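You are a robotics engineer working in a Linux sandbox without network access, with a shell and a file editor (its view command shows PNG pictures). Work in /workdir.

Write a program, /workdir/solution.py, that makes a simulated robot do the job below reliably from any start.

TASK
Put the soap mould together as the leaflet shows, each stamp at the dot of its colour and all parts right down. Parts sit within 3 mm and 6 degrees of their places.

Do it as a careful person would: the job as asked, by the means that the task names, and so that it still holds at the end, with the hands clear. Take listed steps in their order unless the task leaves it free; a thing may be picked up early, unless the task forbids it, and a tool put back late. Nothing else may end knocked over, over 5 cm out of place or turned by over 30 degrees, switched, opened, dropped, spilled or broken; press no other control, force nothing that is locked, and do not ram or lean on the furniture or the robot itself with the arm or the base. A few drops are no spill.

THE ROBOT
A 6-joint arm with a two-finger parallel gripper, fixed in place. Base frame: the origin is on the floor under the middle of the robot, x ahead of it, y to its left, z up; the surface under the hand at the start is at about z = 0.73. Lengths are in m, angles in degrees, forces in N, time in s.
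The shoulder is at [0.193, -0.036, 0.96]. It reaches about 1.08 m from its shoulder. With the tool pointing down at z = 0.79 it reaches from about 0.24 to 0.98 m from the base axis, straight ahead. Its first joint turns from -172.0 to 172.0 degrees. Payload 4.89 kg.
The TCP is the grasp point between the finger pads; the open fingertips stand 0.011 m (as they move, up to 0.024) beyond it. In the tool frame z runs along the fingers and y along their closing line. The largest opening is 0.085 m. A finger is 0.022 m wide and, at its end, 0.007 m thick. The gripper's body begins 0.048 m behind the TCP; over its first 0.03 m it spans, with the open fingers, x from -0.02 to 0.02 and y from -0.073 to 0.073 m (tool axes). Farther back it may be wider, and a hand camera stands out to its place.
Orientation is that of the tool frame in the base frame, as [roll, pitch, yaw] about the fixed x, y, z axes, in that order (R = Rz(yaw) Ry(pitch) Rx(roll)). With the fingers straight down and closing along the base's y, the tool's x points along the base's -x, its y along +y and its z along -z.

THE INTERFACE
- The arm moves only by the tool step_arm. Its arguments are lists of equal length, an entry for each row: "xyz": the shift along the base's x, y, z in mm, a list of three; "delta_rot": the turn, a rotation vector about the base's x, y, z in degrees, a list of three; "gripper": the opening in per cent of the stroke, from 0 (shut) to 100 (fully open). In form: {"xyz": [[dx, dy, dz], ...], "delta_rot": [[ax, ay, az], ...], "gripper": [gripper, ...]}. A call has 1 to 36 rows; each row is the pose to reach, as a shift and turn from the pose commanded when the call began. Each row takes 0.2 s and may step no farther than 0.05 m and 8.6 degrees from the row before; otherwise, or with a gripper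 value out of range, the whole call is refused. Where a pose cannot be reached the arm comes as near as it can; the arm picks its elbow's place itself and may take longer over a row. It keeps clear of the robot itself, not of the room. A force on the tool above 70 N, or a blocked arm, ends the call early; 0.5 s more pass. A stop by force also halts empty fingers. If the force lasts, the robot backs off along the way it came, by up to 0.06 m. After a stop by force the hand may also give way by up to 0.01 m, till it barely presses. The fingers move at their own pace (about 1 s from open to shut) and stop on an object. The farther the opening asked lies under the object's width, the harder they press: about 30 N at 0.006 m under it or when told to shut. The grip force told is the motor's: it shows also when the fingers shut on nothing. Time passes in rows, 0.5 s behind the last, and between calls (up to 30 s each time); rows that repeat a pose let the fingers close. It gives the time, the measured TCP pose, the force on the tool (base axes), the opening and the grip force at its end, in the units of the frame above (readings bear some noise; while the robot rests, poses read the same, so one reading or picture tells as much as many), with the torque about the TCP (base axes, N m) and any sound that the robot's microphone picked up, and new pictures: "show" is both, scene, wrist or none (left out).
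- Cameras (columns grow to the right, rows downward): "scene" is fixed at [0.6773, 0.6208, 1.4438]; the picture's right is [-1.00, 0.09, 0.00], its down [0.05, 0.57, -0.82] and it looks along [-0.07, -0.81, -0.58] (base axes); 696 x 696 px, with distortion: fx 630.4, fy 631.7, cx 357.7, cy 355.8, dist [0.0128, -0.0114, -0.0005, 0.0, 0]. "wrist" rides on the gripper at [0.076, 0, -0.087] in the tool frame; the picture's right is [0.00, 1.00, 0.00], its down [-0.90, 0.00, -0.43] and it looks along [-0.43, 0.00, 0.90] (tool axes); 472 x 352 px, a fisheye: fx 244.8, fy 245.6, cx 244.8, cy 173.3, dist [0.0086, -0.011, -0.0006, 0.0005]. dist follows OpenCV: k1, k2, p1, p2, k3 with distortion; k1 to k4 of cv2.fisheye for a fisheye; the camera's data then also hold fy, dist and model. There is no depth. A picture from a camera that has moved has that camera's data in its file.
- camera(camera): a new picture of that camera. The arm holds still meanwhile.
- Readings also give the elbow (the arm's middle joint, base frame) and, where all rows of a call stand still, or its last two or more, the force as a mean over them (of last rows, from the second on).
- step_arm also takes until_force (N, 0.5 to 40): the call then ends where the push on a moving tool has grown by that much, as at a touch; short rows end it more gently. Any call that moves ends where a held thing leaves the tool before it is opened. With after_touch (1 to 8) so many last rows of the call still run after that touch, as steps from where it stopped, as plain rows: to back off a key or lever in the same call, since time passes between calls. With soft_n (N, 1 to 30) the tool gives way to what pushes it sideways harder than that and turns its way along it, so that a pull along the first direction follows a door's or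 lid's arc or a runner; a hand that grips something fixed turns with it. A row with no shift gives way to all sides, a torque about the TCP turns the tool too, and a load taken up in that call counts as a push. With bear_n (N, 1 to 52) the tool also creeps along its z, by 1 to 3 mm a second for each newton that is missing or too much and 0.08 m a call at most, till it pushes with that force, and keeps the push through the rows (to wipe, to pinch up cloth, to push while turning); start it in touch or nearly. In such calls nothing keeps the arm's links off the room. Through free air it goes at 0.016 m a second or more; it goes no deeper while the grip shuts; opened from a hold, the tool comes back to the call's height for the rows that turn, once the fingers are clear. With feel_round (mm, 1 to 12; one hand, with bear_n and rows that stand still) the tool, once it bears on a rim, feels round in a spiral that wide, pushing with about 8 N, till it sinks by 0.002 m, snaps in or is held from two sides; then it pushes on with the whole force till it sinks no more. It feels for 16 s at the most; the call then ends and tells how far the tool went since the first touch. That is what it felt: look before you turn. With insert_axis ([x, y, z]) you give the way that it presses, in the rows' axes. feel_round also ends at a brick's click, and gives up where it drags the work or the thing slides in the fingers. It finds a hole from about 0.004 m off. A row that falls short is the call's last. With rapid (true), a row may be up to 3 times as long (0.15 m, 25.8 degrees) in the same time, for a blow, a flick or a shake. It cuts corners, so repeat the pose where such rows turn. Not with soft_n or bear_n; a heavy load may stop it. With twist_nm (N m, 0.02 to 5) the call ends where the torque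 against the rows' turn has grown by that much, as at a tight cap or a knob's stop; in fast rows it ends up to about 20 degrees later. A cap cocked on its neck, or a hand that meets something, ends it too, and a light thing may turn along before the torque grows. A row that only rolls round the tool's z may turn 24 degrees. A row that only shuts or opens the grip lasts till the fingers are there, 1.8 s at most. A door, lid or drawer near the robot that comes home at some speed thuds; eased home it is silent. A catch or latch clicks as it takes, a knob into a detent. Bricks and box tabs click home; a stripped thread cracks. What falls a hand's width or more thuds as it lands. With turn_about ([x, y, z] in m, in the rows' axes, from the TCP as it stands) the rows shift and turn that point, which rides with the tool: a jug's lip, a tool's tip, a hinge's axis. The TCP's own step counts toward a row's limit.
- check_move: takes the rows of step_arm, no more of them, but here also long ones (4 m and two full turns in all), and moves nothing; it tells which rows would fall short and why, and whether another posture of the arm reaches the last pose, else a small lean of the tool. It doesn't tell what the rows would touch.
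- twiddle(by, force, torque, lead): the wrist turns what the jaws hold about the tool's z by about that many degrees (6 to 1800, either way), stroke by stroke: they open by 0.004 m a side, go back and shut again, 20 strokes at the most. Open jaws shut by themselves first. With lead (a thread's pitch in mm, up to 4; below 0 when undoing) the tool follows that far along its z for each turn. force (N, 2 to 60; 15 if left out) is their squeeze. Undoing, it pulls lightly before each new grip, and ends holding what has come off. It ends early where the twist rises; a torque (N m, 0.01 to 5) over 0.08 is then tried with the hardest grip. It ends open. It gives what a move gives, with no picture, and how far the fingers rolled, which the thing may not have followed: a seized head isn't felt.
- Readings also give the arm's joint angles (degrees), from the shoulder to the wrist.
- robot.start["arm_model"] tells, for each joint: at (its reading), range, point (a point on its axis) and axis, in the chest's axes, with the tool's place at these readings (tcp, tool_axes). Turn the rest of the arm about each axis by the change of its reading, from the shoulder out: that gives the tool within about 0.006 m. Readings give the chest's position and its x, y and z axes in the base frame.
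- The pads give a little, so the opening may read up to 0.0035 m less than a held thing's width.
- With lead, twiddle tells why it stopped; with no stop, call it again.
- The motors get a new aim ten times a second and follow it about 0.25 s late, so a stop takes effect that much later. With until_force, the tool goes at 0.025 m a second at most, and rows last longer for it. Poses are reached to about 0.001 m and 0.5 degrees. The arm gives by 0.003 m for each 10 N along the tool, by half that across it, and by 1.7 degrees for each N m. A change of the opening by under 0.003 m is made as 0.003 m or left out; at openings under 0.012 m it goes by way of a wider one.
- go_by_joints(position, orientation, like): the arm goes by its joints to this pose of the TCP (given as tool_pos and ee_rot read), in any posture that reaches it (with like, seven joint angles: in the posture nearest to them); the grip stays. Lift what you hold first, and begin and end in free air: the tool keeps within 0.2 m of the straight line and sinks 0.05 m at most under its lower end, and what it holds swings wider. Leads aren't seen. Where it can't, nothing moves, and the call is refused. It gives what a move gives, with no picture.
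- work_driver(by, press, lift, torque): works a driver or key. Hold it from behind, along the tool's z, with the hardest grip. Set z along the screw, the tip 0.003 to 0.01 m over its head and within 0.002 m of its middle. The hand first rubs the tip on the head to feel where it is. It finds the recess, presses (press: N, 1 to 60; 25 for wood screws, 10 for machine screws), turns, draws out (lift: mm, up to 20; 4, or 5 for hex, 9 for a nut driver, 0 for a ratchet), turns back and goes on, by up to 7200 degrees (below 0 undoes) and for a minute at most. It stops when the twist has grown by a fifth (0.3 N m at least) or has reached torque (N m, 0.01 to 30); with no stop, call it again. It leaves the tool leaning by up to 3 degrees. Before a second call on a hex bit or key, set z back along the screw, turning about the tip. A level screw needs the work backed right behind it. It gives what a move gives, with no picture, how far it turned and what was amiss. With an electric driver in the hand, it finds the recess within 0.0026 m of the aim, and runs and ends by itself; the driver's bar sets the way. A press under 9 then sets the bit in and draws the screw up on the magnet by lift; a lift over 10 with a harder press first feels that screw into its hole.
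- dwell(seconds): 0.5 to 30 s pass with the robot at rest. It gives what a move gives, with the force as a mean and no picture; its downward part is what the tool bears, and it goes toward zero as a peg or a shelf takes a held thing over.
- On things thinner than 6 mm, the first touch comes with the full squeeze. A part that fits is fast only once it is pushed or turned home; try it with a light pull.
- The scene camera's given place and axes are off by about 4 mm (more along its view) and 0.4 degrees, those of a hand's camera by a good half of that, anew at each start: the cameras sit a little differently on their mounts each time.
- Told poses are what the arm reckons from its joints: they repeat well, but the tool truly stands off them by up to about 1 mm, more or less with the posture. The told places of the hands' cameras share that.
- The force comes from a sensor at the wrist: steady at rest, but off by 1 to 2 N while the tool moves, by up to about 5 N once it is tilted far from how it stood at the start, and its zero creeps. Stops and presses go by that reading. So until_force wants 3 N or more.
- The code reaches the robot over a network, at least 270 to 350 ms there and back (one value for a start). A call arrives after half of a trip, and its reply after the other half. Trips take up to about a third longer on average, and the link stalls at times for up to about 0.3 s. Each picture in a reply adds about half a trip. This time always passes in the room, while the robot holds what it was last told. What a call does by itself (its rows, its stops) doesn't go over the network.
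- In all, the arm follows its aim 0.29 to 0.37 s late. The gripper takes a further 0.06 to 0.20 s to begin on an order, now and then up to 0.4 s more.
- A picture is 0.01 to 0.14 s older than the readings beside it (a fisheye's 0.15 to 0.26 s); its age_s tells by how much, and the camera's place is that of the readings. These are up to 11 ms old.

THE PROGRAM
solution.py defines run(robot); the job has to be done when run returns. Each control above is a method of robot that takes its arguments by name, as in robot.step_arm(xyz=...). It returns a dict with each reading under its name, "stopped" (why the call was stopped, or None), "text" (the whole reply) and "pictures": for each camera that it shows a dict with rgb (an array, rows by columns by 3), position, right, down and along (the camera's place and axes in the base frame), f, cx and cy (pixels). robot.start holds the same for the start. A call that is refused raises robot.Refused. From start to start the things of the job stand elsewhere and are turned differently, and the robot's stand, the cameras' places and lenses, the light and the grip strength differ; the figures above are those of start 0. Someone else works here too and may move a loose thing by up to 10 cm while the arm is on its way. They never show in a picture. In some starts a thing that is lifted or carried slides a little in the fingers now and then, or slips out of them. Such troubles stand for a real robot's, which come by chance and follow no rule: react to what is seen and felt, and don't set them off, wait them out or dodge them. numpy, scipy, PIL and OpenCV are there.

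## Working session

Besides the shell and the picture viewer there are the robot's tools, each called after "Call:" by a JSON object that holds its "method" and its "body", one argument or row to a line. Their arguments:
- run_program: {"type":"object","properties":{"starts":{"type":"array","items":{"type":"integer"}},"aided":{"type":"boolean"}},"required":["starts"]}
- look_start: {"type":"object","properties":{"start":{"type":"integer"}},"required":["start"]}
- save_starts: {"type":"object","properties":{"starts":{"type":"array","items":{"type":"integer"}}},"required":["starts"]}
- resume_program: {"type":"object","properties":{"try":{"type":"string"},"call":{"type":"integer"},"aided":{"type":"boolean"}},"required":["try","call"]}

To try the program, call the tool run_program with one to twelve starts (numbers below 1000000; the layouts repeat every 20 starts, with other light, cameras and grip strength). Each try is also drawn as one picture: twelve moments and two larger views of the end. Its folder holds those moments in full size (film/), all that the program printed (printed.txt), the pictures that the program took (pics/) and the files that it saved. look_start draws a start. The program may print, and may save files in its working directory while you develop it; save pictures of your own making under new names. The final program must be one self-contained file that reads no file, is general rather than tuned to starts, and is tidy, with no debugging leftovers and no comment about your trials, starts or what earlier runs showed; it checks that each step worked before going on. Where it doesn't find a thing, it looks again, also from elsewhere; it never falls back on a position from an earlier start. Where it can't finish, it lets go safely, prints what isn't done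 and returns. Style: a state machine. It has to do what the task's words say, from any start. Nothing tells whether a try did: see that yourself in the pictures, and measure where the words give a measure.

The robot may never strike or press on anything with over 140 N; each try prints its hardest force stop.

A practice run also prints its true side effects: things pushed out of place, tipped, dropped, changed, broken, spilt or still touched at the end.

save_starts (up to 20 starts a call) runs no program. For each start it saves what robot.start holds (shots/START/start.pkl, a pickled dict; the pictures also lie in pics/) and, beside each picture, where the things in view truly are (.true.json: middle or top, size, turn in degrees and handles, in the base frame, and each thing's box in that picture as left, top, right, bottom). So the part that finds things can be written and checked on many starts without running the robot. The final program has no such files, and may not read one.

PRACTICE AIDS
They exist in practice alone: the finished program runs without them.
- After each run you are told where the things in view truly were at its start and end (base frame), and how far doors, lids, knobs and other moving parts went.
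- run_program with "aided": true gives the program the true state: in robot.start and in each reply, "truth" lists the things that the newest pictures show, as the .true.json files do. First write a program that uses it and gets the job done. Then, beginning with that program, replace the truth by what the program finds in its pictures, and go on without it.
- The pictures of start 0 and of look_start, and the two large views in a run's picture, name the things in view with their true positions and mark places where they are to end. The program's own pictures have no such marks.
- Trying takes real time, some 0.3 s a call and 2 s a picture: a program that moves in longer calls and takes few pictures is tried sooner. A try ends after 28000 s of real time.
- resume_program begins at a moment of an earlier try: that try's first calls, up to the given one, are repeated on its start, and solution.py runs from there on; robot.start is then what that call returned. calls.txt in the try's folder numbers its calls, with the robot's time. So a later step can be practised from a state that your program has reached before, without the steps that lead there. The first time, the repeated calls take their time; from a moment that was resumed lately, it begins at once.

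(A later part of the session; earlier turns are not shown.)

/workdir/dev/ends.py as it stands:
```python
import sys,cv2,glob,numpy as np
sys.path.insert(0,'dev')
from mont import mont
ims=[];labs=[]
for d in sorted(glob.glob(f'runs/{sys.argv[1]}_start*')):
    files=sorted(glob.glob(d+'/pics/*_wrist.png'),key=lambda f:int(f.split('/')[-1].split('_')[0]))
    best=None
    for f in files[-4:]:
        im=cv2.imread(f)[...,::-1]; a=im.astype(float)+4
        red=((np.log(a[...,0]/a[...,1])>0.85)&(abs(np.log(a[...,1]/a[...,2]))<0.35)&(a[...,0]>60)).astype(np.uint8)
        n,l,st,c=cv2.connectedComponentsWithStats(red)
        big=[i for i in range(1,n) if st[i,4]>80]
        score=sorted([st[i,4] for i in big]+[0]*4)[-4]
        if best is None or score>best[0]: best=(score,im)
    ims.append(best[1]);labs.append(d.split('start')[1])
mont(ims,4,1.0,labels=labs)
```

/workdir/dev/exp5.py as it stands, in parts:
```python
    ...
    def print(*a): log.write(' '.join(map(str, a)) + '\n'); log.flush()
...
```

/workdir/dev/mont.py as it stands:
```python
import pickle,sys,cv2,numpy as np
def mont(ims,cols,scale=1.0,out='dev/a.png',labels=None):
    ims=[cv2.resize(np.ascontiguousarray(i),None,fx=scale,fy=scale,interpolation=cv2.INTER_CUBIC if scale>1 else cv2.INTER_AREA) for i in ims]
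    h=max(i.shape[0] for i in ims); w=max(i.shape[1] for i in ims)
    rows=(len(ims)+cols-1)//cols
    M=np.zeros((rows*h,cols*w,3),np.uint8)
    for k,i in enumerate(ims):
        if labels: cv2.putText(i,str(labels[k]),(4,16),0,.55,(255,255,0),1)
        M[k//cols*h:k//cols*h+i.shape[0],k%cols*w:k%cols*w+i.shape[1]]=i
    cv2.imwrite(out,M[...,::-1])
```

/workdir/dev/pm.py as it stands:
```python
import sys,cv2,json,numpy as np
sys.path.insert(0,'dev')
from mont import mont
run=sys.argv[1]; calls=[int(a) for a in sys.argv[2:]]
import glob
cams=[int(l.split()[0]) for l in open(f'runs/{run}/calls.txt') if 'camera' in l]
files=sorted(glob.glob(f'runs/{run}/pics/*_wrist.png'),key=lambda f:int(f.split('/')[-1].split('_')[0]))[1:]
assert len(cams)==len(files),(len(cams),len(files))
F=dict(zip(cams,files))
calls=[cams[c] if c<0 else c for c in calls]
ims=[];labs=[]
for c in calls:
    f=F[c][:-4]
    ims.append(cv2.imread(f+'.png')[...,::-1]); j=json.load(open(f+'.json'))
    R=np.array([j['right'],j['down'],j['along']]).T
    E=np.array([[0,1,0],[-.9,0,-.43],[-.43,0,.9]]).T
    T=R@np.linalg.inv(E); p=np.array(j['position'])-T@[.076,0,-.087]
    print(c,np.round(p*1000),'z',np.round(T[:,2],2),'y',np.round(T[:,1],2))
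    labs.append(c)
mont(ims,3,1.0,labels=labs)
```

View /workdir/dev/a.png

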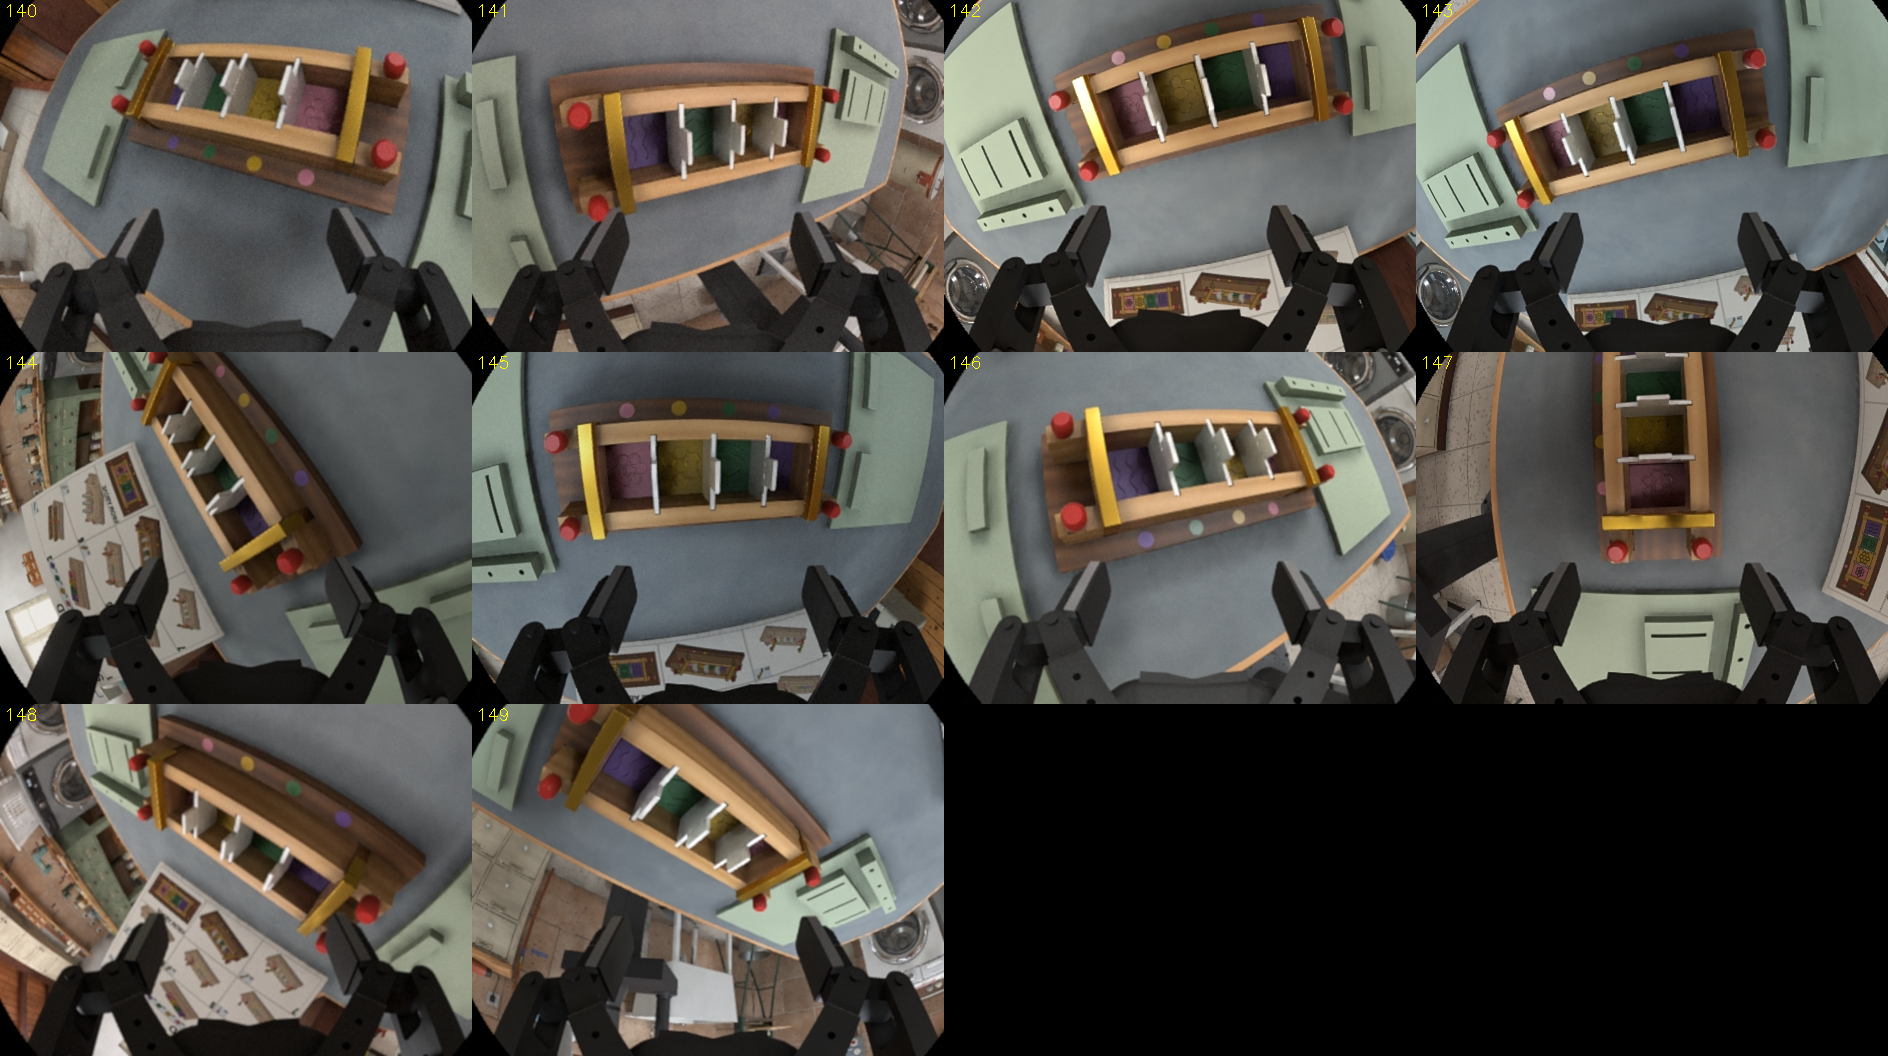

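```bash
cd /workdir && python3 dev/pm.py 029_start147 -4 -3 -2 -1 >/dev/null; cmp solution.py dev/final_v2.py && echo same
```

```text
same
```

View /workdir/dev/a.png

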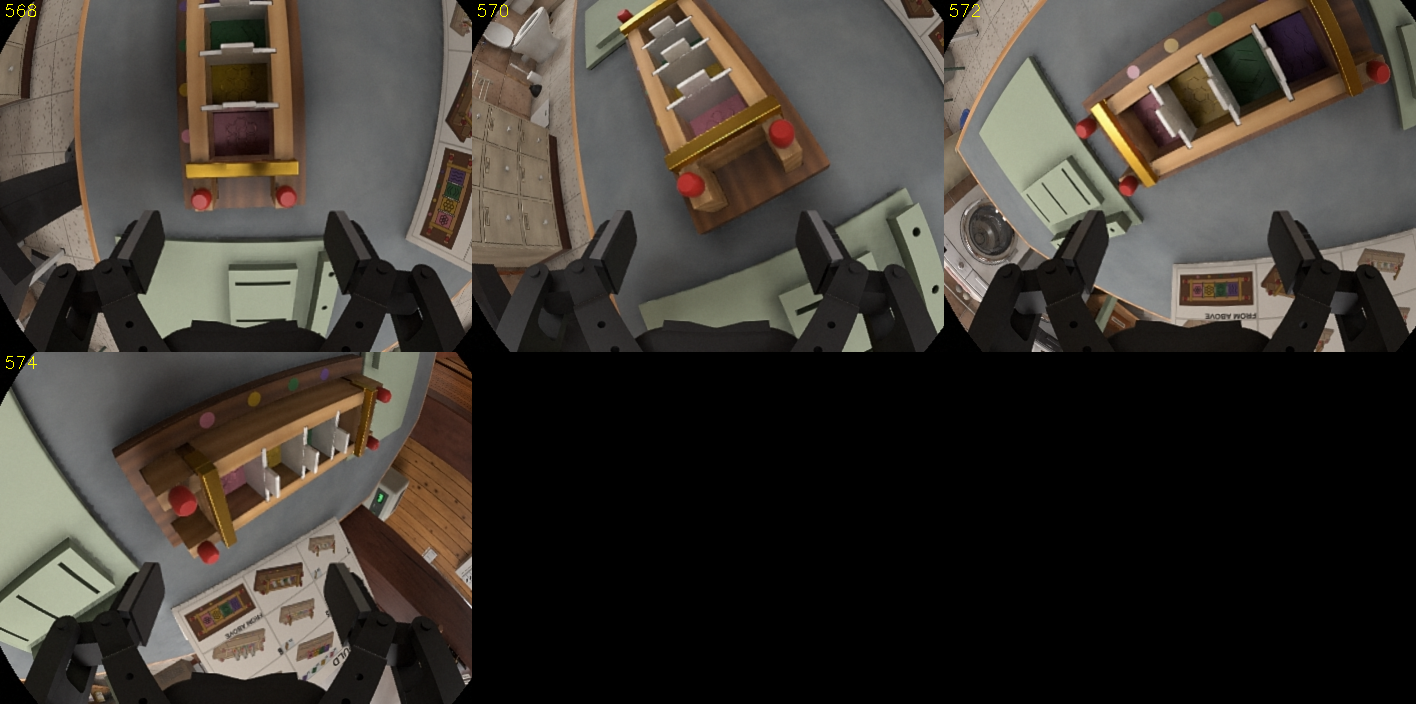

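Call:
{"method": "run_program", "body": {
  "starts": [150,151,152,153,154,155,156,157,158,159]
}}

```text
start 150: the program ran to its end; ended at 1388 s after 627 calls; force stops 0; side effects: none; picture: runs/030_start150/film.png
truly, at the start (base frame, m): soap mould bed middle [0.665, -0.325, 0.741], turned -135.0 degrees; purple soap stamp middle [0.374, -0.522, 0.749], turned -45.0 degrees; green soap stamp middle [0.378, -0.335, 0.74], turned 148.0 degrees; yellow soap stamp middle [0.465, -0.371, 0.744], turned 29.0 degrees; pink soap stamp middle [0.284, -0.448, 0.746], turned 47.0 degrees; long mould wall middle [0.943, 0.06, 0.752], turned 143.0 degrees; short mould wall middle [0.6, -0.199, 0.75], turned 168.0 degrees; brass yoke middle [0.827, -0.316, 0.746], turned 113.0 degrees; long mould wall middle [0.88, -0.067, 0.764], turned -45.0 degrees; short mould wall middle [0.765, -0.045, 0.762], turned 46.0 degrees; brass yoke middle [0.956, -0.21, 0.752], turned -154.0 degrees; white divider middle [0.509, -0.502, 0.77], turned -135.0 degrees; white divider middle [0.463, -0.548, 0.77], turned -135.0 degrees; white divider middle [0.417, -0.594, 0.77], turned -135.0 degrees; red locking pin middle [0.577, -0.547, 0.777], turned -135.0 degrees; red locking pin middle [0.539, -0.585, 0.777], turned -135.0 degrees
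truly, at the end (base frame, m): soap mould bed middle [0.665, -0.325, 0.741], turned -135.0 degrees; purple soap stamp middle [0.716, -0.274, 0.754], turned 45.0 degrees; green soap stamp middle [0.682, -0.308, 0.754], turned -135.0 degrees; yellow soap stamp middle [0.648, -0.342, 0.754], turned 45.0 degrees; pink soap stamp middle [0.614, -0.376, 0.754], turned -135.0 degrees; long mould wall middle [0.69, -0.35, 0.769], turned 45.0 degrees; short mould wall middle [0.593, -0.396, 0.772], turned -135.0 degrees; brass yoke middle [0.594, -0.396, 0.786], turned 45.0 degrees; long mould wall middle [0.639, -0.3, 0.769], turned -135.0 degrees; short mould wall middle [0.735, -0.254, 0.772], turned 45.0 degrees; brass yoke middle [0.734, -0.255, 0.786], turned 45.0 degrees; white divider middle [0.63, -0.359, 0.78], turned -135.0 degrees; white divider middle [0.664, -0.325, 0.78], turned -135.0 degrees; white divider middle [0.698, -0.291, 0.78], turned -135.0 degrees; red locking pin middle [0.602, -0.438, 0.773], turned -119.0 degrees; red locking pin middle [0.726, -0.212, 0.773], turned -104.0 degrees
The mould is put together.

start 151: the program ran to its end; ended at 1533 s after 649 calls; force stops 0; side effects: none; picture: runs/030_start151/film.png
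truly, at the start (base frame, m): soap mould bed middle [0.622, -0.229, 0.741], turned -134.0 degrees; purple soap stamp middle [0.275, -0.504, 0.743], turned 165.0 degrees; green soap stamp middle [0.342, -0.306, 0.749], turned -84.0 degrees; yellow soap stamp middle [0.393, -0.365, 0.749], turned -39.0 degrees; pink soap stamp middle [0.262, -0.408, 0.749], turned -39.0 degrees; long mould wall middle [0.874, 0.174, 0.745], turned 129.0 degrees; short mould wall middle [0.725, 0.053, 0.762], turned 31.0 degrees; brass yoke middle [0.707, 0.01, 0.758], turned -129.0 degrees; long mould wall middle [0.837, 0.059, 0.764], turned -39.0 degrees; short mould wall middle [0.909, -0.147, 0.75], turned -52.0 degrees; brass yoke middle [0.778, -0.26, 0.746], turned 2.0 degrees; white divider middle [0.469, -0.401, 0.77], turned -129.0 degrees; white divider middle [0.428, -0.451, 0.77], turned -129.0 degrees; white divider middle [0.388, -0.502, 0.77], turned -129.0 degrees; red locking pin middle [0.542, -0.439, 0.777], turned -129.0 degrees; red locking pin middle [0.508, -0.481, 0.777], turned -129.0 degrees
truly, at the end (base frame, m): soap mould bed middle [0.622, -0.229, 0.741], turned -134.0 degrees; purple soap stamp middle [0.672, -0.178, 0.754], turned -134.0 degrees; green soap stamp middle [0.639, -0.212, 0.754], turned 46.0 degrees; yellow soap stamp middle [0.605, -0.246, 0.754], turned 45.0 degrees; pink soap stamp middle [0.572, -0.281, 0.754], turned 45.0 degrees; long mould wall middle [0.648, -0.255, 0.769], turned 46.0 degrees; short mould wall middle [0.692, -0.158, 0.772], turned 46.0 degrees; brass yoke middle [0.692, -0.158, 0.786], turned -134.0 degrees; long mould wall middle [0.596, -0.204, 0.769], turned -134.0 degrees; short mould wall middle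 [0.553, -0.301, 0.772], turned -134.0 degrees; brass yoke middle [0.553, -0.301, 0.786], turned 45.0 degrees; white divider middle [0.589, -0.264, 0.78], turned -134.0 degrees; white divider middle [0.622, -0.23, 0.78], turned -134.0 degrees; white divider middle [0.656, -0.195, 0.78], turned -134.0 degrees; red locking pin middle [0.683, -0.115, 0.773], turned -96.0 degrees; red locking pin middle [0.51, -0.293, 0.773], turned -128.0 degrees
lift: the pink stamp slipped out of the fingers
The mould is put together.

start 152: the program ran to its end; ended at 1584 s after 684 calls; force stops 0; side effects: none; picture: runs/030_start152/film.png
truly, at the start (base frame, m): soap mould bed middle [0.68, -0.486, 0.741], turned -137.0 degrees; purple soap stamp middle [0.339, -0.619, 0.749], turned -70.0 degrees; green soap stamp middle [0.379, -0.497, 0.747], turned 45.0 degrees; yellow soap stamp middle [0.465, -0.575, 0.749], turned 134.0 degrees; pink soap stamp middle [0.27, -0.581, 0.74], turned 115.0 degrees; long mould wall middle [1.015, -0.139, 0.745], turned 117.0 degrees; short mould wall middle [0.872, -0.29, 0.762], turned -65.0 degrees; brass yoke middle [0.79, -0.226, 0.758], turned -157.0 degrees; long mould wall middle [0.899, -0.214, 0.764], turned -45.0 degrees; short mould wall middle [0.828, -0.386, 0.742], turned -135.0 degrees; brass yoke middle [0.683, -0.255, 0.746], turned 50.0 degrees; white divider middle [0.509, -0.643, 0.77], turned -135.0 degrees; white divider middle [0.463, -0.689, 0.77], turned -135.0 degrees; white divider middle [0.417, -0.735, 0.77], turned -135.0 degrees; red locking pin middle [0.577, -0.689, 0.777], turned -135.0 degrees; red locking pin middle [0.539, -0.727, 0.777], turned -135.0 degrees
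truly, at the end (base frame, m): soap mould bed middle [0.679, -0.486, 0.741], turned -137.0 degrees; purple soap stamp middle [0.732, -0.437, 0.754], turned 42.0 degrees; green soap stamp middle [0.697, -0.47, 0.754], turned 43.0 degrees; yellow soap stamp middle [0.662, -0.502, 0.754], turned -137.0 degrees; pink soap stamp middle [0.627, -0.535, 0.754], turned -138.0 degrees; long mould wall middle [0.704, -0.513, 0.769], turned 43.0 degrees; short mould wall middle [0.606, -0.554, 0.772], turned -137.0 degrees; brass yoke middle [0.606, -0.555, 0.786], turned -137.0 degrees; long mould wall middle [0.655, -0.46, 0.769], turned -137.0 degrees; short mould wall middle [0.753, -0.418, 0.772], turned -137.0 degrees; brass yoke middle [0.753, -0.418, 0.786], turned 43.0 degrees; white divider middle [0.644, -0.518, 0.78], turned -137.0 degrees; white divider middle [0.68, -0.486, 0.78], turned -137.0 degrees; white divider middle [0.715, -0.454, 0.78], turned -137.0 degrees; red locking pin middle [0.795, -0.428, 0.773], turned -107.0 degrees; red locking pin middle [0.746, -0.376, 0.773], turned -108.0 degrees
The mould is put together.

start 153: the program ran to its end; ended at 1541 s after 662 calls; force stops 0; side effects: none; picture: runs/030_start153/film.png
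truly, at the start (base frame, m): soap mould bed middle [0.715, -0.304, 0.741], turned -137.0 degrees; purple soap stamp middle [0.334, -0.566, 0.74], turned -25.0 degrees; green soap stamp middle [0.382, -0.335, 0.74], turned 119.0 degrees; yellow soap stamp middle [0.469, -0.438, 0.749], turned -47.0 degrees; pink soap stamp middle [0.284, -0.486, 0.746], turned -5.0 degrees; long mould wall middle [1.032, 0.051, 0.738], turned 122.0 degrees; short mould wall middle [0.821, -0.009, 0.762], turned -135.0 degrees; brass yoke middle [0.801, -0.094, 0.752], turned 3.0 degrees; long mould wall middle [0.913, -0.017, 0.764], turned -45.0 degrees; short mould wall middle [0.942, -0.223, 0.757], turned -167.0 degrees; brass yoke middle [0.697, -0.107, 0.746], turned 132.0 degrees; white divider middle [0.54, -0.484, 0.77], turned -137.0 degrees; white divider middle [0.492, -0.528, 0.77], turned -137.0 degrees; white divider middle [0.445, -0.573, 0.77], turned -137.0 degrees; red locking pin middle [0.606, -0.531, 0.777], turned -137.0 degrees; red locking pin middle [0.567, -0.568, 0.777], turned -137.0 degrees
truly, at the end (base frame, m): soap mould bed middle [0.715, -0.304, 0.741], turned -137.0 degrees; purple soap stamp middle [0.768, -0.255, 0.754], turned 43.0 degrees; green soap stamp middle [0.733, -0.288, 0.754], turned -137.0 degrees; yellow soap stamp middle [0.697, -0.321, 0.754], turned 43.0 degrees; pink soap stamp middle [0.663, -0.354, 0.754], turned 43.0 degrees; long mould wall middle [0.74, -0.33, 0.769], turned 43.0 degrees; short mould wall middle [0.787, -0.235, 0.772], turned -137.0 degrees; brass yoke middle [0.788, -0.235, 0.786], turned 44.0 degrees; long mould wall middle [0.69, -0.278, 0.769], turned -136.0 degrees; short mould wall middle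 [0.642, -0.373, 0.772], turned 43.0 degrees; brass yoke middle [0.642, -0.373, 0.786], turned 44.0 degrees; white divider middle [0.681, -0.337, 0.78], turned -136.0 degrees; white divider middle [0.715, -0.305, 0.78], turned -137.0 degrees; white divider middle [0.75, -0.272, 0.78], turned -137.0 degrees; red locking pin middle [0.65, -0.415, 0.773], turned -124.0 degrees; red locking pin middle [0.78, -0.193, 0.773], turned -121.0 degrees
choose: no long wall is in sight
verify: the divider may not sit right
The mould is put together.

start 154: the program ran to its end; ended at 1458 s after 654 calls; force stops 0; side effects: none; picture: runs/030_start154/film.png
truly, at the start (base frame, m): soap mould bed middle [0.584, -0.313, 0.741], turned -136.0 degrees; purple soap stamp middle [0.283, -0.659, 0.74], turned -64.0 degrees; green soap stamp middle [0.287, -0.448, 0.749], turned -48.0 degrees; yellow soap stamp middle [0.362, -0.473, 0.749], turned -44.0 degrees; pink soap stamp middle [0.168, -0.526, 0.743], turned -151.0 degrees; long mould wall middle [0.875, 0.024, 0.762], turned -78.0 degrees; short mould wall middle [0.62, -0.109, 0.756], turned 132.0 degrees; brass yoke middle [0.679, -0.058, 0.758], turned -119.0 degrees; long mould wall middle [0.817, -0.062, 0.764], turned -48.0 degrees; short mould wall middle [0.668, -0.432, 0.75], turned -73.0 degrees; brass yoke middle [0.72, -0.175, 0.758], turned -131.0 degrees; white divider middle [0.435, -0.515, 0.77], turned -134.0 degrees; white divider middle [0.39, -0.562, 0.77], turned -134.0 degrees; white divider middle [0.344, -0.609, 0.77], turned -134.0 degrees; red locking pin middle [0.503, -0.56, 0.777], turned -134.0 degrees; red locking pin middle [0.466, -0.598, 0.777], turned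 -134.0 degrees
truly, at the end (base frame, m): soap mould bed middle [0.584, -0.313, 0.741], turned -136.0 degrees; purple soap stamp middle [0.635, -0.263, 0.754], turned 44.0 degrees; green soap stamp middle [0.601, -0.296, 0.754], turned 44.0 degrees; yellow soap stamp middle [0.566, -0.33, 0.754], turned 44.0 degrees; pink soap stamp middle [0.532, -0.363, 0.754], turned -136.0 degrees; long mould wall middle [0.558, -0.287, 0.769], turned -136.0 degrees; short mould wall middle [0.655, -0.244, 0.772], turned 44.0 degrees; brass yoke middle [0.512, -0.383, 0.786], turned -136.0 degrees; long mould wall middle [0.608, -0.339, 0.769], turned 44.0 degrees; short mould wall middle [0.512, -0.383, 0.772], turned -136.0 degrees; brass yoke middle [0.655, -0.244, 0.786], turned -136.0 degrees; white divider middle [0.549, -0.346, 0.78], turned -136.0 degrees; white divider middle [0.584, -0.313, 0.78], turned -136.0 degrees; white divider middle [0.618, -0.28, 0.78], turned -136.0 degrees; red locking pin middle [0.647, -0.201, 0.773], turned -106.0 degrees; red locking pin middle [0.519, -0.425, 0.773], turned -111.0 degrees
pick: the yellow stamp is not where it was
lift: the yoke slipped out of the fingers
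The mould is put together.

start 155: the program ran to its end; ended at 1755 s after 726 calls; force stops 0; side effects: none; picture: runs/030_start155/film.png
truly, at the start (base frame, m): soap mould bed middle [0.691, -0.361, 0.741], turned -140.0 degrees; purple soap stamp middle [0.326, -0.594, 0.743], turned -122.0 degrees; green soap stamp middle [0.396, -0.433, 0.749], turned -81.0 degrees; yellow soap stamp middle [0.473, -0.493, 0.749], turned -45.0 degrees; pink soap stamp middle [0.359, -0.507, 0.749], turned -45.0 degrees; long mould wall middle [0.986, -0.009, 0.761], turned 173.0 degrees; short mould wall middle [0.732, -0.182, 0.736], turned 176.0 degrees; brass yoke middle [0.964, -0.29, 0.746], turned 121.0 degrees; long mould wall middle [0.916, -0.102, 0.764], turned -45.0 degrees; short mould wall middle [0.896, -0.212, 0.762], turned -120.0 degrees; brass yoke middle [0.893, -0.394, 0.746], turned -9.0 degrees; white divider middle [0.545, -0.537, 0.77], turned -135.0 degrees; white divider middle [0.499, -0.583, 0.77], turned -135.0 degrees; white divider middle [0.453, -0.629, 0.77], turned -135.0 degrees; red locking pin middle [0.613, -0.582, 0.777], turned -135.0 degrees; red locking pin middle [0.574, -0.621, 0.777], turned -135.0 degrees
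truly, at the end (base frame, m): soap mould bed middle [0.691, -0.361, 0.741], turned -140.0 degrees; purple soap stamp middle [0.747, -0.315, 0.754], turned -140.0 degrees; green soap stamp middle [0.71, -0.346, 0.754], turned -141.0 degrees; yellow soap stamp middle [0.673, -0.376, 0.754], turned 40.0 degrees; pink soap stamp middle [0.637, -0.408, 0.754], turned 40.0 degrees; long mould wall middle [0.715, -0.389, 0.769], turned 40.0 degrees; short mould wall middle [0.768, -0.297, 0.772], turned 40.0 degrees; brass yoke middle [0.769, -0.296, 0.786], turned -140.0 degrees; long mould wall middle [0.669, -0.333, 0.769], turned -140.0 degrees; short mould wall middle [0.615, -0.426, 0.772], turned -140.0 degrees; brass yoke middle [0.615, -0.425, 0.786], turned 40.0 degrees; white divider middle [0.655, -0.392, 0.78], turned -140.0 degrees; white divider middle [0.692, -0.362, 0.78], turned -140.0 degrees; white divider middle [0.729, -0.33, 0.78], turned -140.0 degrees; red locking pin middle [0.81, -0.309, 0.774], turned -103.0 degrees; red locking pin middle [0.62, -0.468, 0.773], turned -113.0 degrees
pick: the short wall is not where it was
The mould is put together.

start 156: the program ran to its end; ended at 1326 s after 580 calls; force stops 0; side effects: none; picture: runs/030_start156/film.png
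truly, at the start (base frame, m): soap mould bed middle [0.667, -0.39, 0.741], turned -132.0 degrees; purple soap stamp middle [0.309, -0.667, 0.745], turned 1.0 degrees; green soap stamp middle [0.452, -0.483, 0.749], turned 17.0 degrees; yellow soap stamp middle [0.377, -0.595, 0.749], turned -152.0 degrees; pink soap stamp middle [0.29, -0.536, 0.749], turned 107.0 degrees; long mould wall middle [0.986, -0.081, 0.761], turned 105.0 degrees; short mould wall middle [0.824, -0.199, 0.762], turned -13.0 degrees; brass yoke middle [0.719, -0.178, 0.752], turned -29.0 degrees; long mould wall middle [0.88, -0.138, 0.764], turned -45.0 degrees; short mould wall middle [0.799, -0.474, 0.75], turned -151.0 degrees; brass yoke middle [0.868, -0.411, 0.746], turned -174.0 degrees; white divider middle [0.5, -0.59, 0.77], turned -136.0 degrees; white divider middle [0.453, -0.636, 0.77], turned -136.0 degrees; white divider middle [0.407, -0.681, 0.77], turned -136.0 degrees; red locking pin middle [0.567, -0.636, 0.777], turned -136.0 degrees; red locking pin middle [0.529, -0.674, 0.777], turned -136.0 degrees
truly, at the end (base frame, m): soap mould bed middle [0.667, -0.39, 0.741], turned -132.0 degrees; purple soap stamp middle [0.714, -0.336, 0.754], turned 48.0 degrees; green soap stamp middle [0.683, -0.373, 0.754], turned 48.0 degrees; yellow soap stamp middle [0.651, -0.409, 0.754], turned -132.0 degrees; pink soap stamp middle [0.618, -0.444, 0.754], turned 48.0 degrees; long mould wall middle [0.693, -0.414, 0.769], turned 48.0 degrees; short mould wall middle [0.6, -0.465, 0.772], turned 48.0 degrees; brass yoke middle [0.6, -0.465, 0.786], turned -132.0 degrees; long mould wall middle [0.64, -0.366, 0.769], turned -132.0 degrees; short mould wall middle [0.733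, -0.315, 0.772], turned -132.0 degrees; brass yoke middle [0.733, -0.316, 0.786], turned -132.0 degrees; white divider middle [0.634, -0.426, 0.78], turned -132.0 degrees; white divider middle [0.666, -0.39, 0.78], turned -132.0 degrees; white divider middle [0.698, -0.354, 0.78], turned -132.0 degrees; red locking pin middle [0.558, -0.459, 0.774], turned 174.0 degrees; red locking pin middle [0.722, -0.273, 0.773], turned -103.0 degrees
The mould is put together.

start 157: the program ran to its end; ended at 1485 s after 623 calls; force stops 0; side effects: none; picture: runs/030_start157/film.png
truly, at the start (base frame, m): soap mould bed middle [0.57, -0.379, 0.741], turned -143.0 degrees; purple soap stamp middle [0.219, -0.631, 0.743], turned -152.0 degrees; green soap stamp middle [0.258, -0.441, 0.749], turned 133.0 degrees; yellow soap stamp middle [0.331, -0.493, 0.749], turned -45.0 degrees; pink soap stamp middle [0.163, -0.561, 0.746], turned -156.0 degrees; long mould wall middle [0.824, -0.083, 0.764], turned 137.0 degrees; short mould wall middle [0.713, -0.157, 0.762], turned 153.0 degrees; brass yoke middle [0.64, -0.121, 0.758], turned -136.0 degrees; long mould wall middle [0.775, -0.088, 0.764], turned -46.0 degrees; short mould wall middle [0.712, -0.269, 0.736], turned -128.0 degrees; brass yoke middle [0.761, -0.391, 0.746], turned 82.0 degrees; white divider middle [0.403, -0.537, 0.77], turned -135.0 degrees; white divider middle [0.357, -0.583, 0.77], turned -135.0 degrees; white divider middle [0.311, -0.629, 0.77], turned -135.0 degrees; red locking pin middle [0.471, -0.582, 0.777], turned -135.0 degrees; red locking pin middle [0.433, -0.621, 0.777], turned -135.0 degrees
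truly, at the end (base frame, m): soap mould bed middle [0.57, -0.38, 0.741], turned -143.0 degrees; purple soap stamp middle [0.627, -0.336, 0.754], turned -143.0 degrees; green soap stamp middle [0.59, -0.365, 0.754], turned -143.0 degrees; yellow soap stamp middle [0.551, -0.394, 0.754], turned 37.0 degrees; pink soap stamp middle [0.512, -0.424, 0.754], turned -143.0 degrees; long mould wall middle [0.592, -0.408, 0.769], turned 37.0 degrees; short mould wall middle [0.49, -0.44, 0.772], turned 37.0 degrees; brass yoke middle [0.65, -0.319, 0.786], turned -143.0 degrees; long mould wall middle [0.548, -0.35, 0.769], turned -143.0 degrees; short mould wall middle [0.649, -0.319, 0.772], turned 37.0 degrees; brass yoke middle [0.49, -0.439, 0.786], turned 37.0 degrees; white divider middle [0.532, -0.408, 0.78], turned -143.0 degrees; white divider middle [0.57, -0.379, 0.78], turned -143.0 degrees; white divider middle [0.608, -0.35, 0.78], turned -143.0 degrees; red locking pin middle [0.493, -0.482, 0.773], turned -115.0 degrees; red locking pin middle [0.647, -0.276, 0.773], turned -124.0 degrees
The mould is put together.

start 158: the program ran to its end; ended at 1625 s after 680 calls; force stops 0; side effects: none; picture: runs/030_start158/film.png
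truly, at the start (base frame, m): soap mould bed middle [0.764, -0.375, 0.741], turned -135.0 degrees; purple soap stamp middle [0.433, -0.666, 0.737], turned 95.0 degrees; green soap stamp middle [0.433, -0.465, 0.749], turned -72.0 degrees; yellow soap stamp middle [0.502, -0.525, 0.749], turned 151.0 degrees; pink soap stamp middle [0.404, -0.564, 0.749], turned 162.0 degrees; long mould wall middle [1.073, 0.015, 0.76], turned -87.0 degrees; short mould wall middle [0.891, -0.072, 0.762], turned 42.0 degrees; brass yoke middle [0.898, -0.152, 0.758], turned 52.0 degrees; long mould wall middle [0.986, -0.103, 0.764], turned -45.0 degrees; short mould wall middle [1.056, -0.266, 0.75], turned -59.0 degrees; brass yoke middle [0.788, -0.169, 0.752], turned 166.0 degrees; white divider middle [0.615, -0.537, 0.77], turned -135.0 degrees; white divider middle [0.569, -0.583, 0.77], turned -135.0 degrees; white divider middle [0.523, -0.629, 0.77], turned -135.0 degrees; red locking pin middle [0.683, -0.583, 0.777], turned -135.0 degrees; red locking pin middle [0.645, -0.621, 0.777], turned -135.0 degrees
truly, at the end (base frame, m): soap mould bed middle [0.764, -0.375, 0.741], turned -135.0 degrees; purple soap stamp middle [0.816, -0.324, 0.754], turned -135.0 degrees; green soap stamp middle [0.782, -0.358, 0.754], turned 44.0 degrees; yellow soap stamp middle [0.748, -0.392, 0.754], turned -135.0 degrees; pink soap stamp middle [0.713, -0.426, 0.754], turned -135.0 degrees; long mould wall middle [0.79, -0.401, 0.769], turned 45.0 degrees; short mould wall middle [0.835, -0.304, 0.772], turned 45.0 degrees; brass yoke middle [0.835, -0.304, 0.786], turned 45.0 degrees; long mould wall middle [0.739, -0.349, 0.769], turned -135.0 degrees; short mould wall middle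 [0.694, -0.446, 0.772], turned -136.0 degrees; brass yoke middle [0.694, -0.445, 0.786], turned -136.0 degrees; white divider middle [0.73, -0.408, 0.78], turned -136.0 degrees; white divider middle [0.765, -0.375, 0.78], turned -136.0 degrees; white divider middle [0.798, -0.341, 0.78], turned -136.0 degrees; red locking pin middle [0.651, -0.436, 0.773], turned -124.0 degrees; red locking pin middle [0.878, -0.313, 0.774], turned -139.0 degrees
carry: the yellow stamp slipped out of the fingers
the pink stamp may not sit right
The mould is put together.

start 159: the program ran to its end; ended at 1580 s after 667 calls; force stops 0; side effects: none; picture: runs/030_start159/film.png
truly, at the start (base frame, m): soap mould bed middle [0.735, -0.325, 0.741], turned -135.0 degrees; purple soap stamp middle [0.39, -0.588, 0.745], turned 161.0 degrees; green soap stamp middle [0.406, -0.451, 0.749], turned 145.0 degrees; yellow soap stamp middle [0.479, -0.402, 0.749], turned -15.0 degrees; pink soap stamp middle [0.314, -0.502, 0.746], turned 111.0 degrees; long mould wall middle [1.039, 0.035, 0.752], turned 150.0 degrees; short mould wall middle [0.831, -0.057, 0.762], turned 39.0 degrees; brass yoke middle [0.825, -0.096, 0.758], turned -137.0 degrees; long mould wall middle [0.961, -0.066, 0.764], turned -47.0 degrees; short mould wall middle [0.729, -0.185, 0.75], turned -81.0 degrees; brass yoke middle [1.014, -0.24, 0.736], turned -34.0 degrees; white divider middle [0.582, -0.51, 0.77], turned -136.0 degrees; white divider middle [0.536, -0.555, 0.77], turned -136.0 degrees; white divider middle [0.489, -0.6, 0.77], turned -136.0 degrees; red locking pin middle [0.65, -0.556, 0.777], turned -136.0 degrees; red locking pin middle [0.611, -0.594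, 0.777], turned -136.0 degrees
truly, at the end (base frame, m): soap mould bed middle [0.735, -0.325, 0.741], turned -135.0 degrees; purple soap stamp middle [0.786, -0.274, 0.754], turned -135.0 degrees; green soap stamp middle [0.752, -0.308, 0.754], turned -135.0 degrees; yellow soap stamp middle [0.718, -0.342, 0.754], turned 45.0 degrees; pink soap stamp middle [0.685, -0.376, 0.754], turned -135.0 degrees; long mould wall middle [0.761, -0.351, 0.769], turned 45.0 degrees; short mould wall middle [0.806, -0.255, 0.772], turned 45.0 degrees; brass yoke middle [0.806, -0.255, 0.786], turned -135.0 degrees; long mould wall middle [0.71, -0.3, 0.769], turned -135.0 degrees; short mould wall middle [0.665, -0.396, 0.772], turned -135.0 degrees; brass yoke middle [0.665, -0.396, 0.786], turned -135.0 degrees; white divider middle [0.702, -0.359, 0.78], turned -135.0 degrees; white divider middle [0.735, -0.326, 0.78], turned -135.0 degrees; white divider middle [0.77, -0.292, 0.78], turned -135.0 degrees; red locking pin middle [0.622, -0.387, 0.773], turned -139.0 degrees; red locking pin middle [0.797, -0.212, 0.773], turned -105.0 degrees
pick: the purple stamp is not where it was
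The mould is put together.
```

```bash
cd /workdir && python3 dev/ends.py 030 && cat > dev/measure030.py <<'E'
import numpy as np
# true end poses from the reply: bed, stamps x4, long, short, yoke, long, short, yoke, dividers x3, pins x2  (x y z yaw)
D={150:"665 -325 741 -135;716 -274 754 45;682 -308 754 -135;648 -342 754 45;614 -376 754 -135;690 -350 769 45;593 -396 772 -135;594 -396 786 45;639 -300 769 -135;735 -254 772 45;734 -255 786 45;630 -359 780 -135;664 -325 780 -135;698 -291 780 -135;602 -438 773 0;726 -212 773 0",
151:"622 -229 741 -134;672 -178 754 -134;639 -212 754 46;605 -246 754 45;572 -281 754 45;648 -255 769 46;692 -158 772 46;692 -158 786 -134;596 -204 769 -134;553 -301 772 -134;553 -301 786 45;589 -264 780 -134;622 -230 780 -134;656 -195 780 -134;683 -115 773 0;510 -293 773 0",
152:"679 -486 741 -137;732 -437 754 42;697 -470 754 43;662 -502 754 -137;627 -535 754 -138;704 -513 769 43;606 -554 772 -137;606 -555 786 -137;655 -460 769 -137;753 -418 772 -137;753 -418 786 43;644 -518 780 -137;680 -486 780 -137;715 -454 780 -137;795 -428 773 0;746 -376 773 0",
153:"715 -304 741 -137;768 -255 754 43;733 -288 754 -137;697 -321 754 43;663 -354 754 43;740 -330 769 43;787 -235 772 -137;788 -235 786 44;690 -278 769 -136;642 -373 772 43;642 -373 786 44;681 -337 780 -136;715 -305 780 -137;750 -272 780 -137;650 -415 773 0;780 -193 773 0",
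154:"584 -313 741 -136;635 -263 754 44;601 -296 754 44;566 -330 754 44;532 -363 754 -136;558 -287 769 -136;655 -244 772 44;512 -383 786 -136;608 -339 769 44;512 -383 772 -136;655 -244 786 -136;549 -346 780 -136;584 -313 780 -136;618 -280 780 -136;647 -201 773 0;519 -425 773 0",
155:"691 -361 741 -140;747 -315 754 -140;710 -346 754 -141;673 -376 754 40;637 -408 754 40;715 -389 769 40;768 -297 772 40;769 -296 786 -140;669 -333 769 -140;615 -426 772 -140;615 -425 786 40;655 -392 780 -140;692 -362 780 -140;729 -330 780 -140;810 -309 774 0;620 -468 773 0",
156:"667 -390 741 -132;714 -336 754 48;683 -373 754 48;651 -409 754 -132;618 -444 754 48;693 -414 769 48;600 -465 772 48;600 -465 786 -132;640 -366 769 -132;733 -315 772 -132;733 -316 786 -132;634 -426 780 -132;666 -390 780 -132;698 -354 780 -132;558 -459 774 0;722 -273 773 0",
157:"570 -380 741 -143;627 -336 754 -143;590 -365 754 -143;551 -394 754 37;512 -424 754 -143;592 -408 769 37;490 -440 772 37;650 -319 786 -143;548 -350 769 -143;649 -319 772 37;490 -439 786 37;532 -408 780 -143;570 -379 780 -143;608 -350 780 -143;493 -482 773 0;647 -276 773 0",
158:"764 -375 741 -135;816 -324 754 -135;782 -358 754 44;748 -392 754 -135;713 -426 754 -135;790 -401 769 45;835 -304 772 45;835 -304 786 45;739 -349 769 -135;694 -446 772 -136;694 -445 786 -136;730 -408 780 -136;765 -375 780 -136;798 -341 780 -136;651 -436 773 0;878 -313 774 0",
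159:"735 -325 741 -135;786 -274 754 -135;752 -308 754 -135;718 -342 754 45;685 -376 754 -135;761 -351 769 45;806 -255 772 45;806 -255 786 -135;710 -300 769 -135;665 -396 772 -135;665 -396 786 -135;702 -359 780 -135;735 -326 780 -135;770 -292 780 -135;622 -387 773 0;797 -212 773 0"}
L=[(0,36,28),(0,-36,28)];S=[(100,0,31),(-100,0,31)];Y=[(100,0,45),(-100,0,45)];V=[(x,0,39) for x in(-48,0,48)];P=[(x,y,32.4) for x in(-124,124) for y in(-36,36)]
seats=[[(x,0,13)] for x in(-72,-24,24,72)]+[L,S,Y,L,S,Y,V,V,V,P,P]
for s,t in D.items():
    A=np.array([r.split() for r in t.split(';')],float); b=A[0]; a=np.radians(b[3]); R=np.array([[np.cos(a),-np.sin(a),0],[np.sin(a),np.cos(a),0],[0,0,1]])
    d=[];g=[]
    for r,c in zip(A[1:],seats):
        q=(r[:3]-b[:3])@R; d.append(np.linalg.norm(q-c,axis=1).min())
        if c is L: g.append(abs((r[3]-b[3]-180*(q[1]>0)+180)%360-180))
        elif c is not P: g.append(abs((r[3]-b[3]+90)%180-90))
    print(s,'worst mm',round(max(d),1),'worst deg',max(g))
E
python3 dev/measure030.py; cmp solution.py dev/final_v2.py && cmp solution.py runs/030_start150/solution.py && cmp solution.py runs/029_start140/solution.py && echo "same file as tried"; awk 'length>120' solution.py | wc -l; grep -nE "DEBUG|\bopen\(|pickle|imread|imwrite|truth|np\.load|[Tt]rial|start [0-9]" solution.py
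```

```text
150 worst mm 1.9 worst deg 0.0
151 worst mm 1.1 worst deg 1.0
152 worst mm 1.3 worst deg 1.0
153 worst mm 1.4 worst deg 1.0
154 worst mm 1.3 worst deg 0.0
155 worst mm 1.6 worst deg 1.0
156 worst mm 1.5 worst deg 0.0
157 worst mm 1.5 worst deg 0.0
158 worst mm 1.3 worst deg 1.0
159 worst mm 1.4 worst deg 0.0
same file as tried
0
```

View /workdir/dev/a.png

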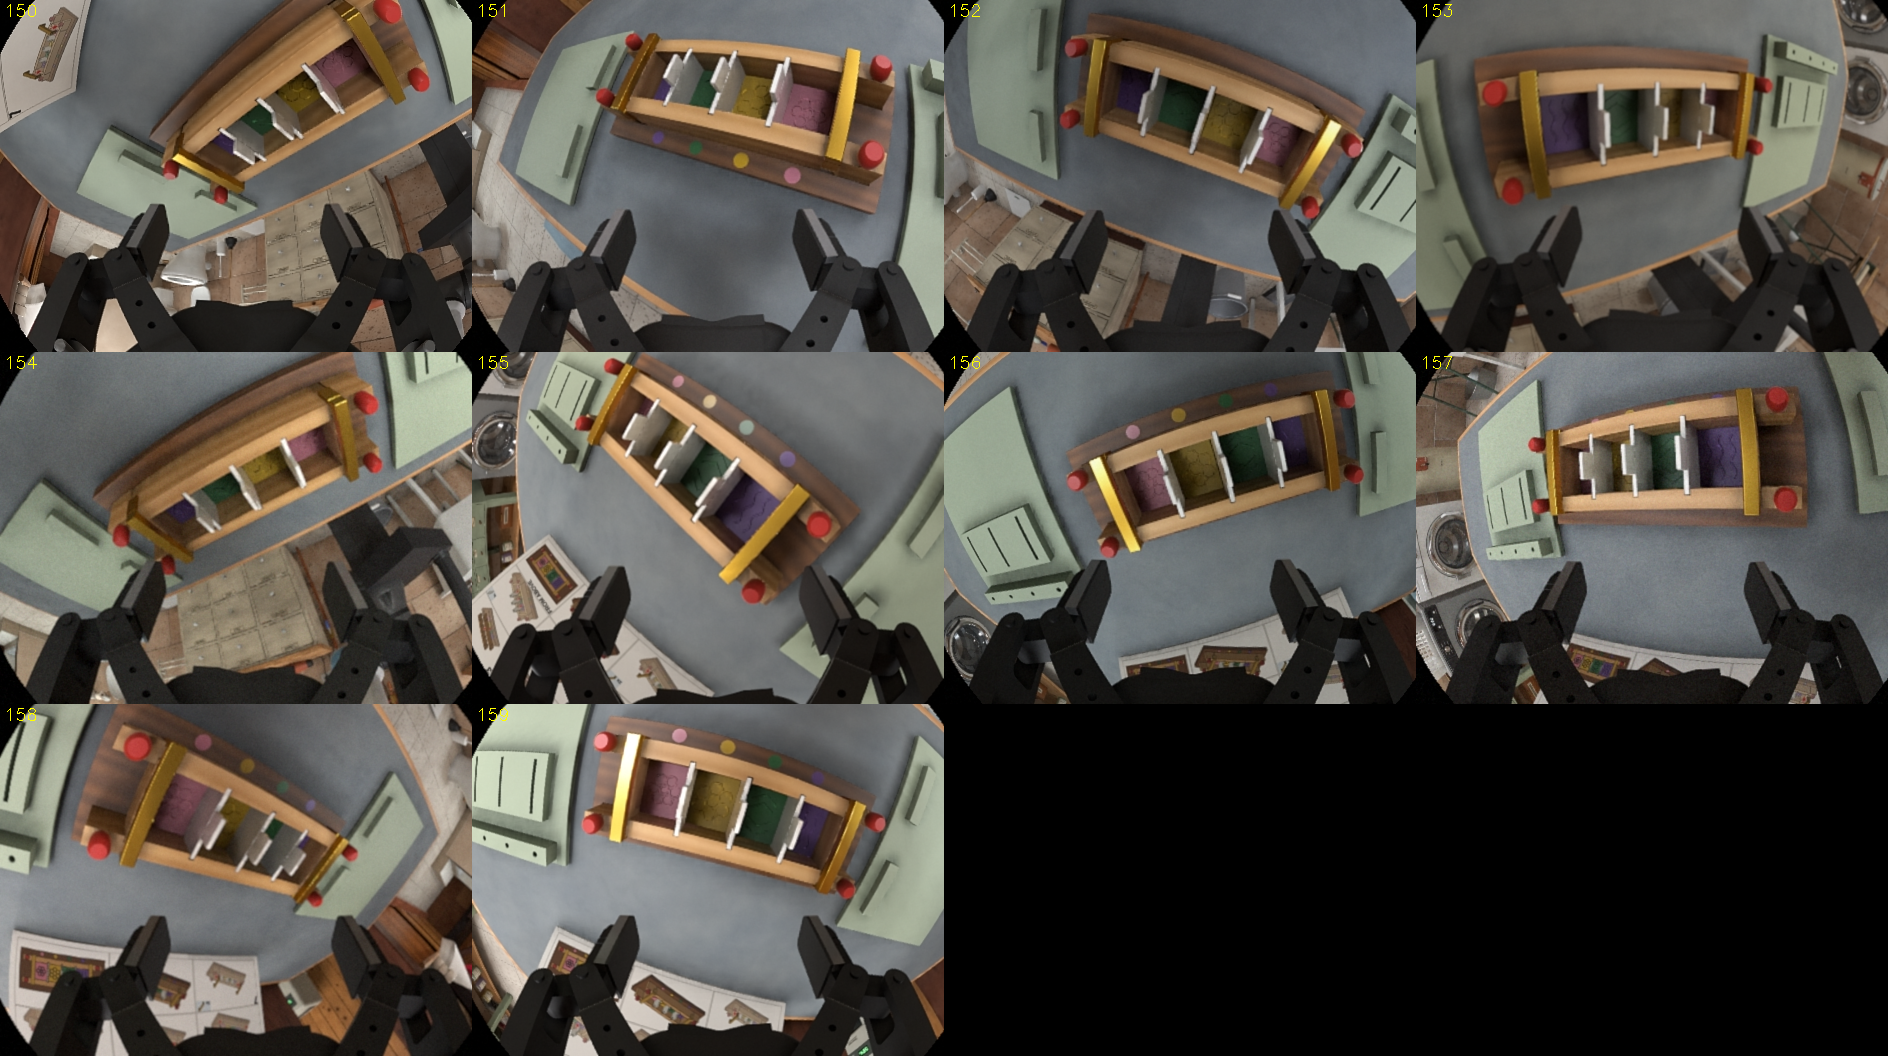

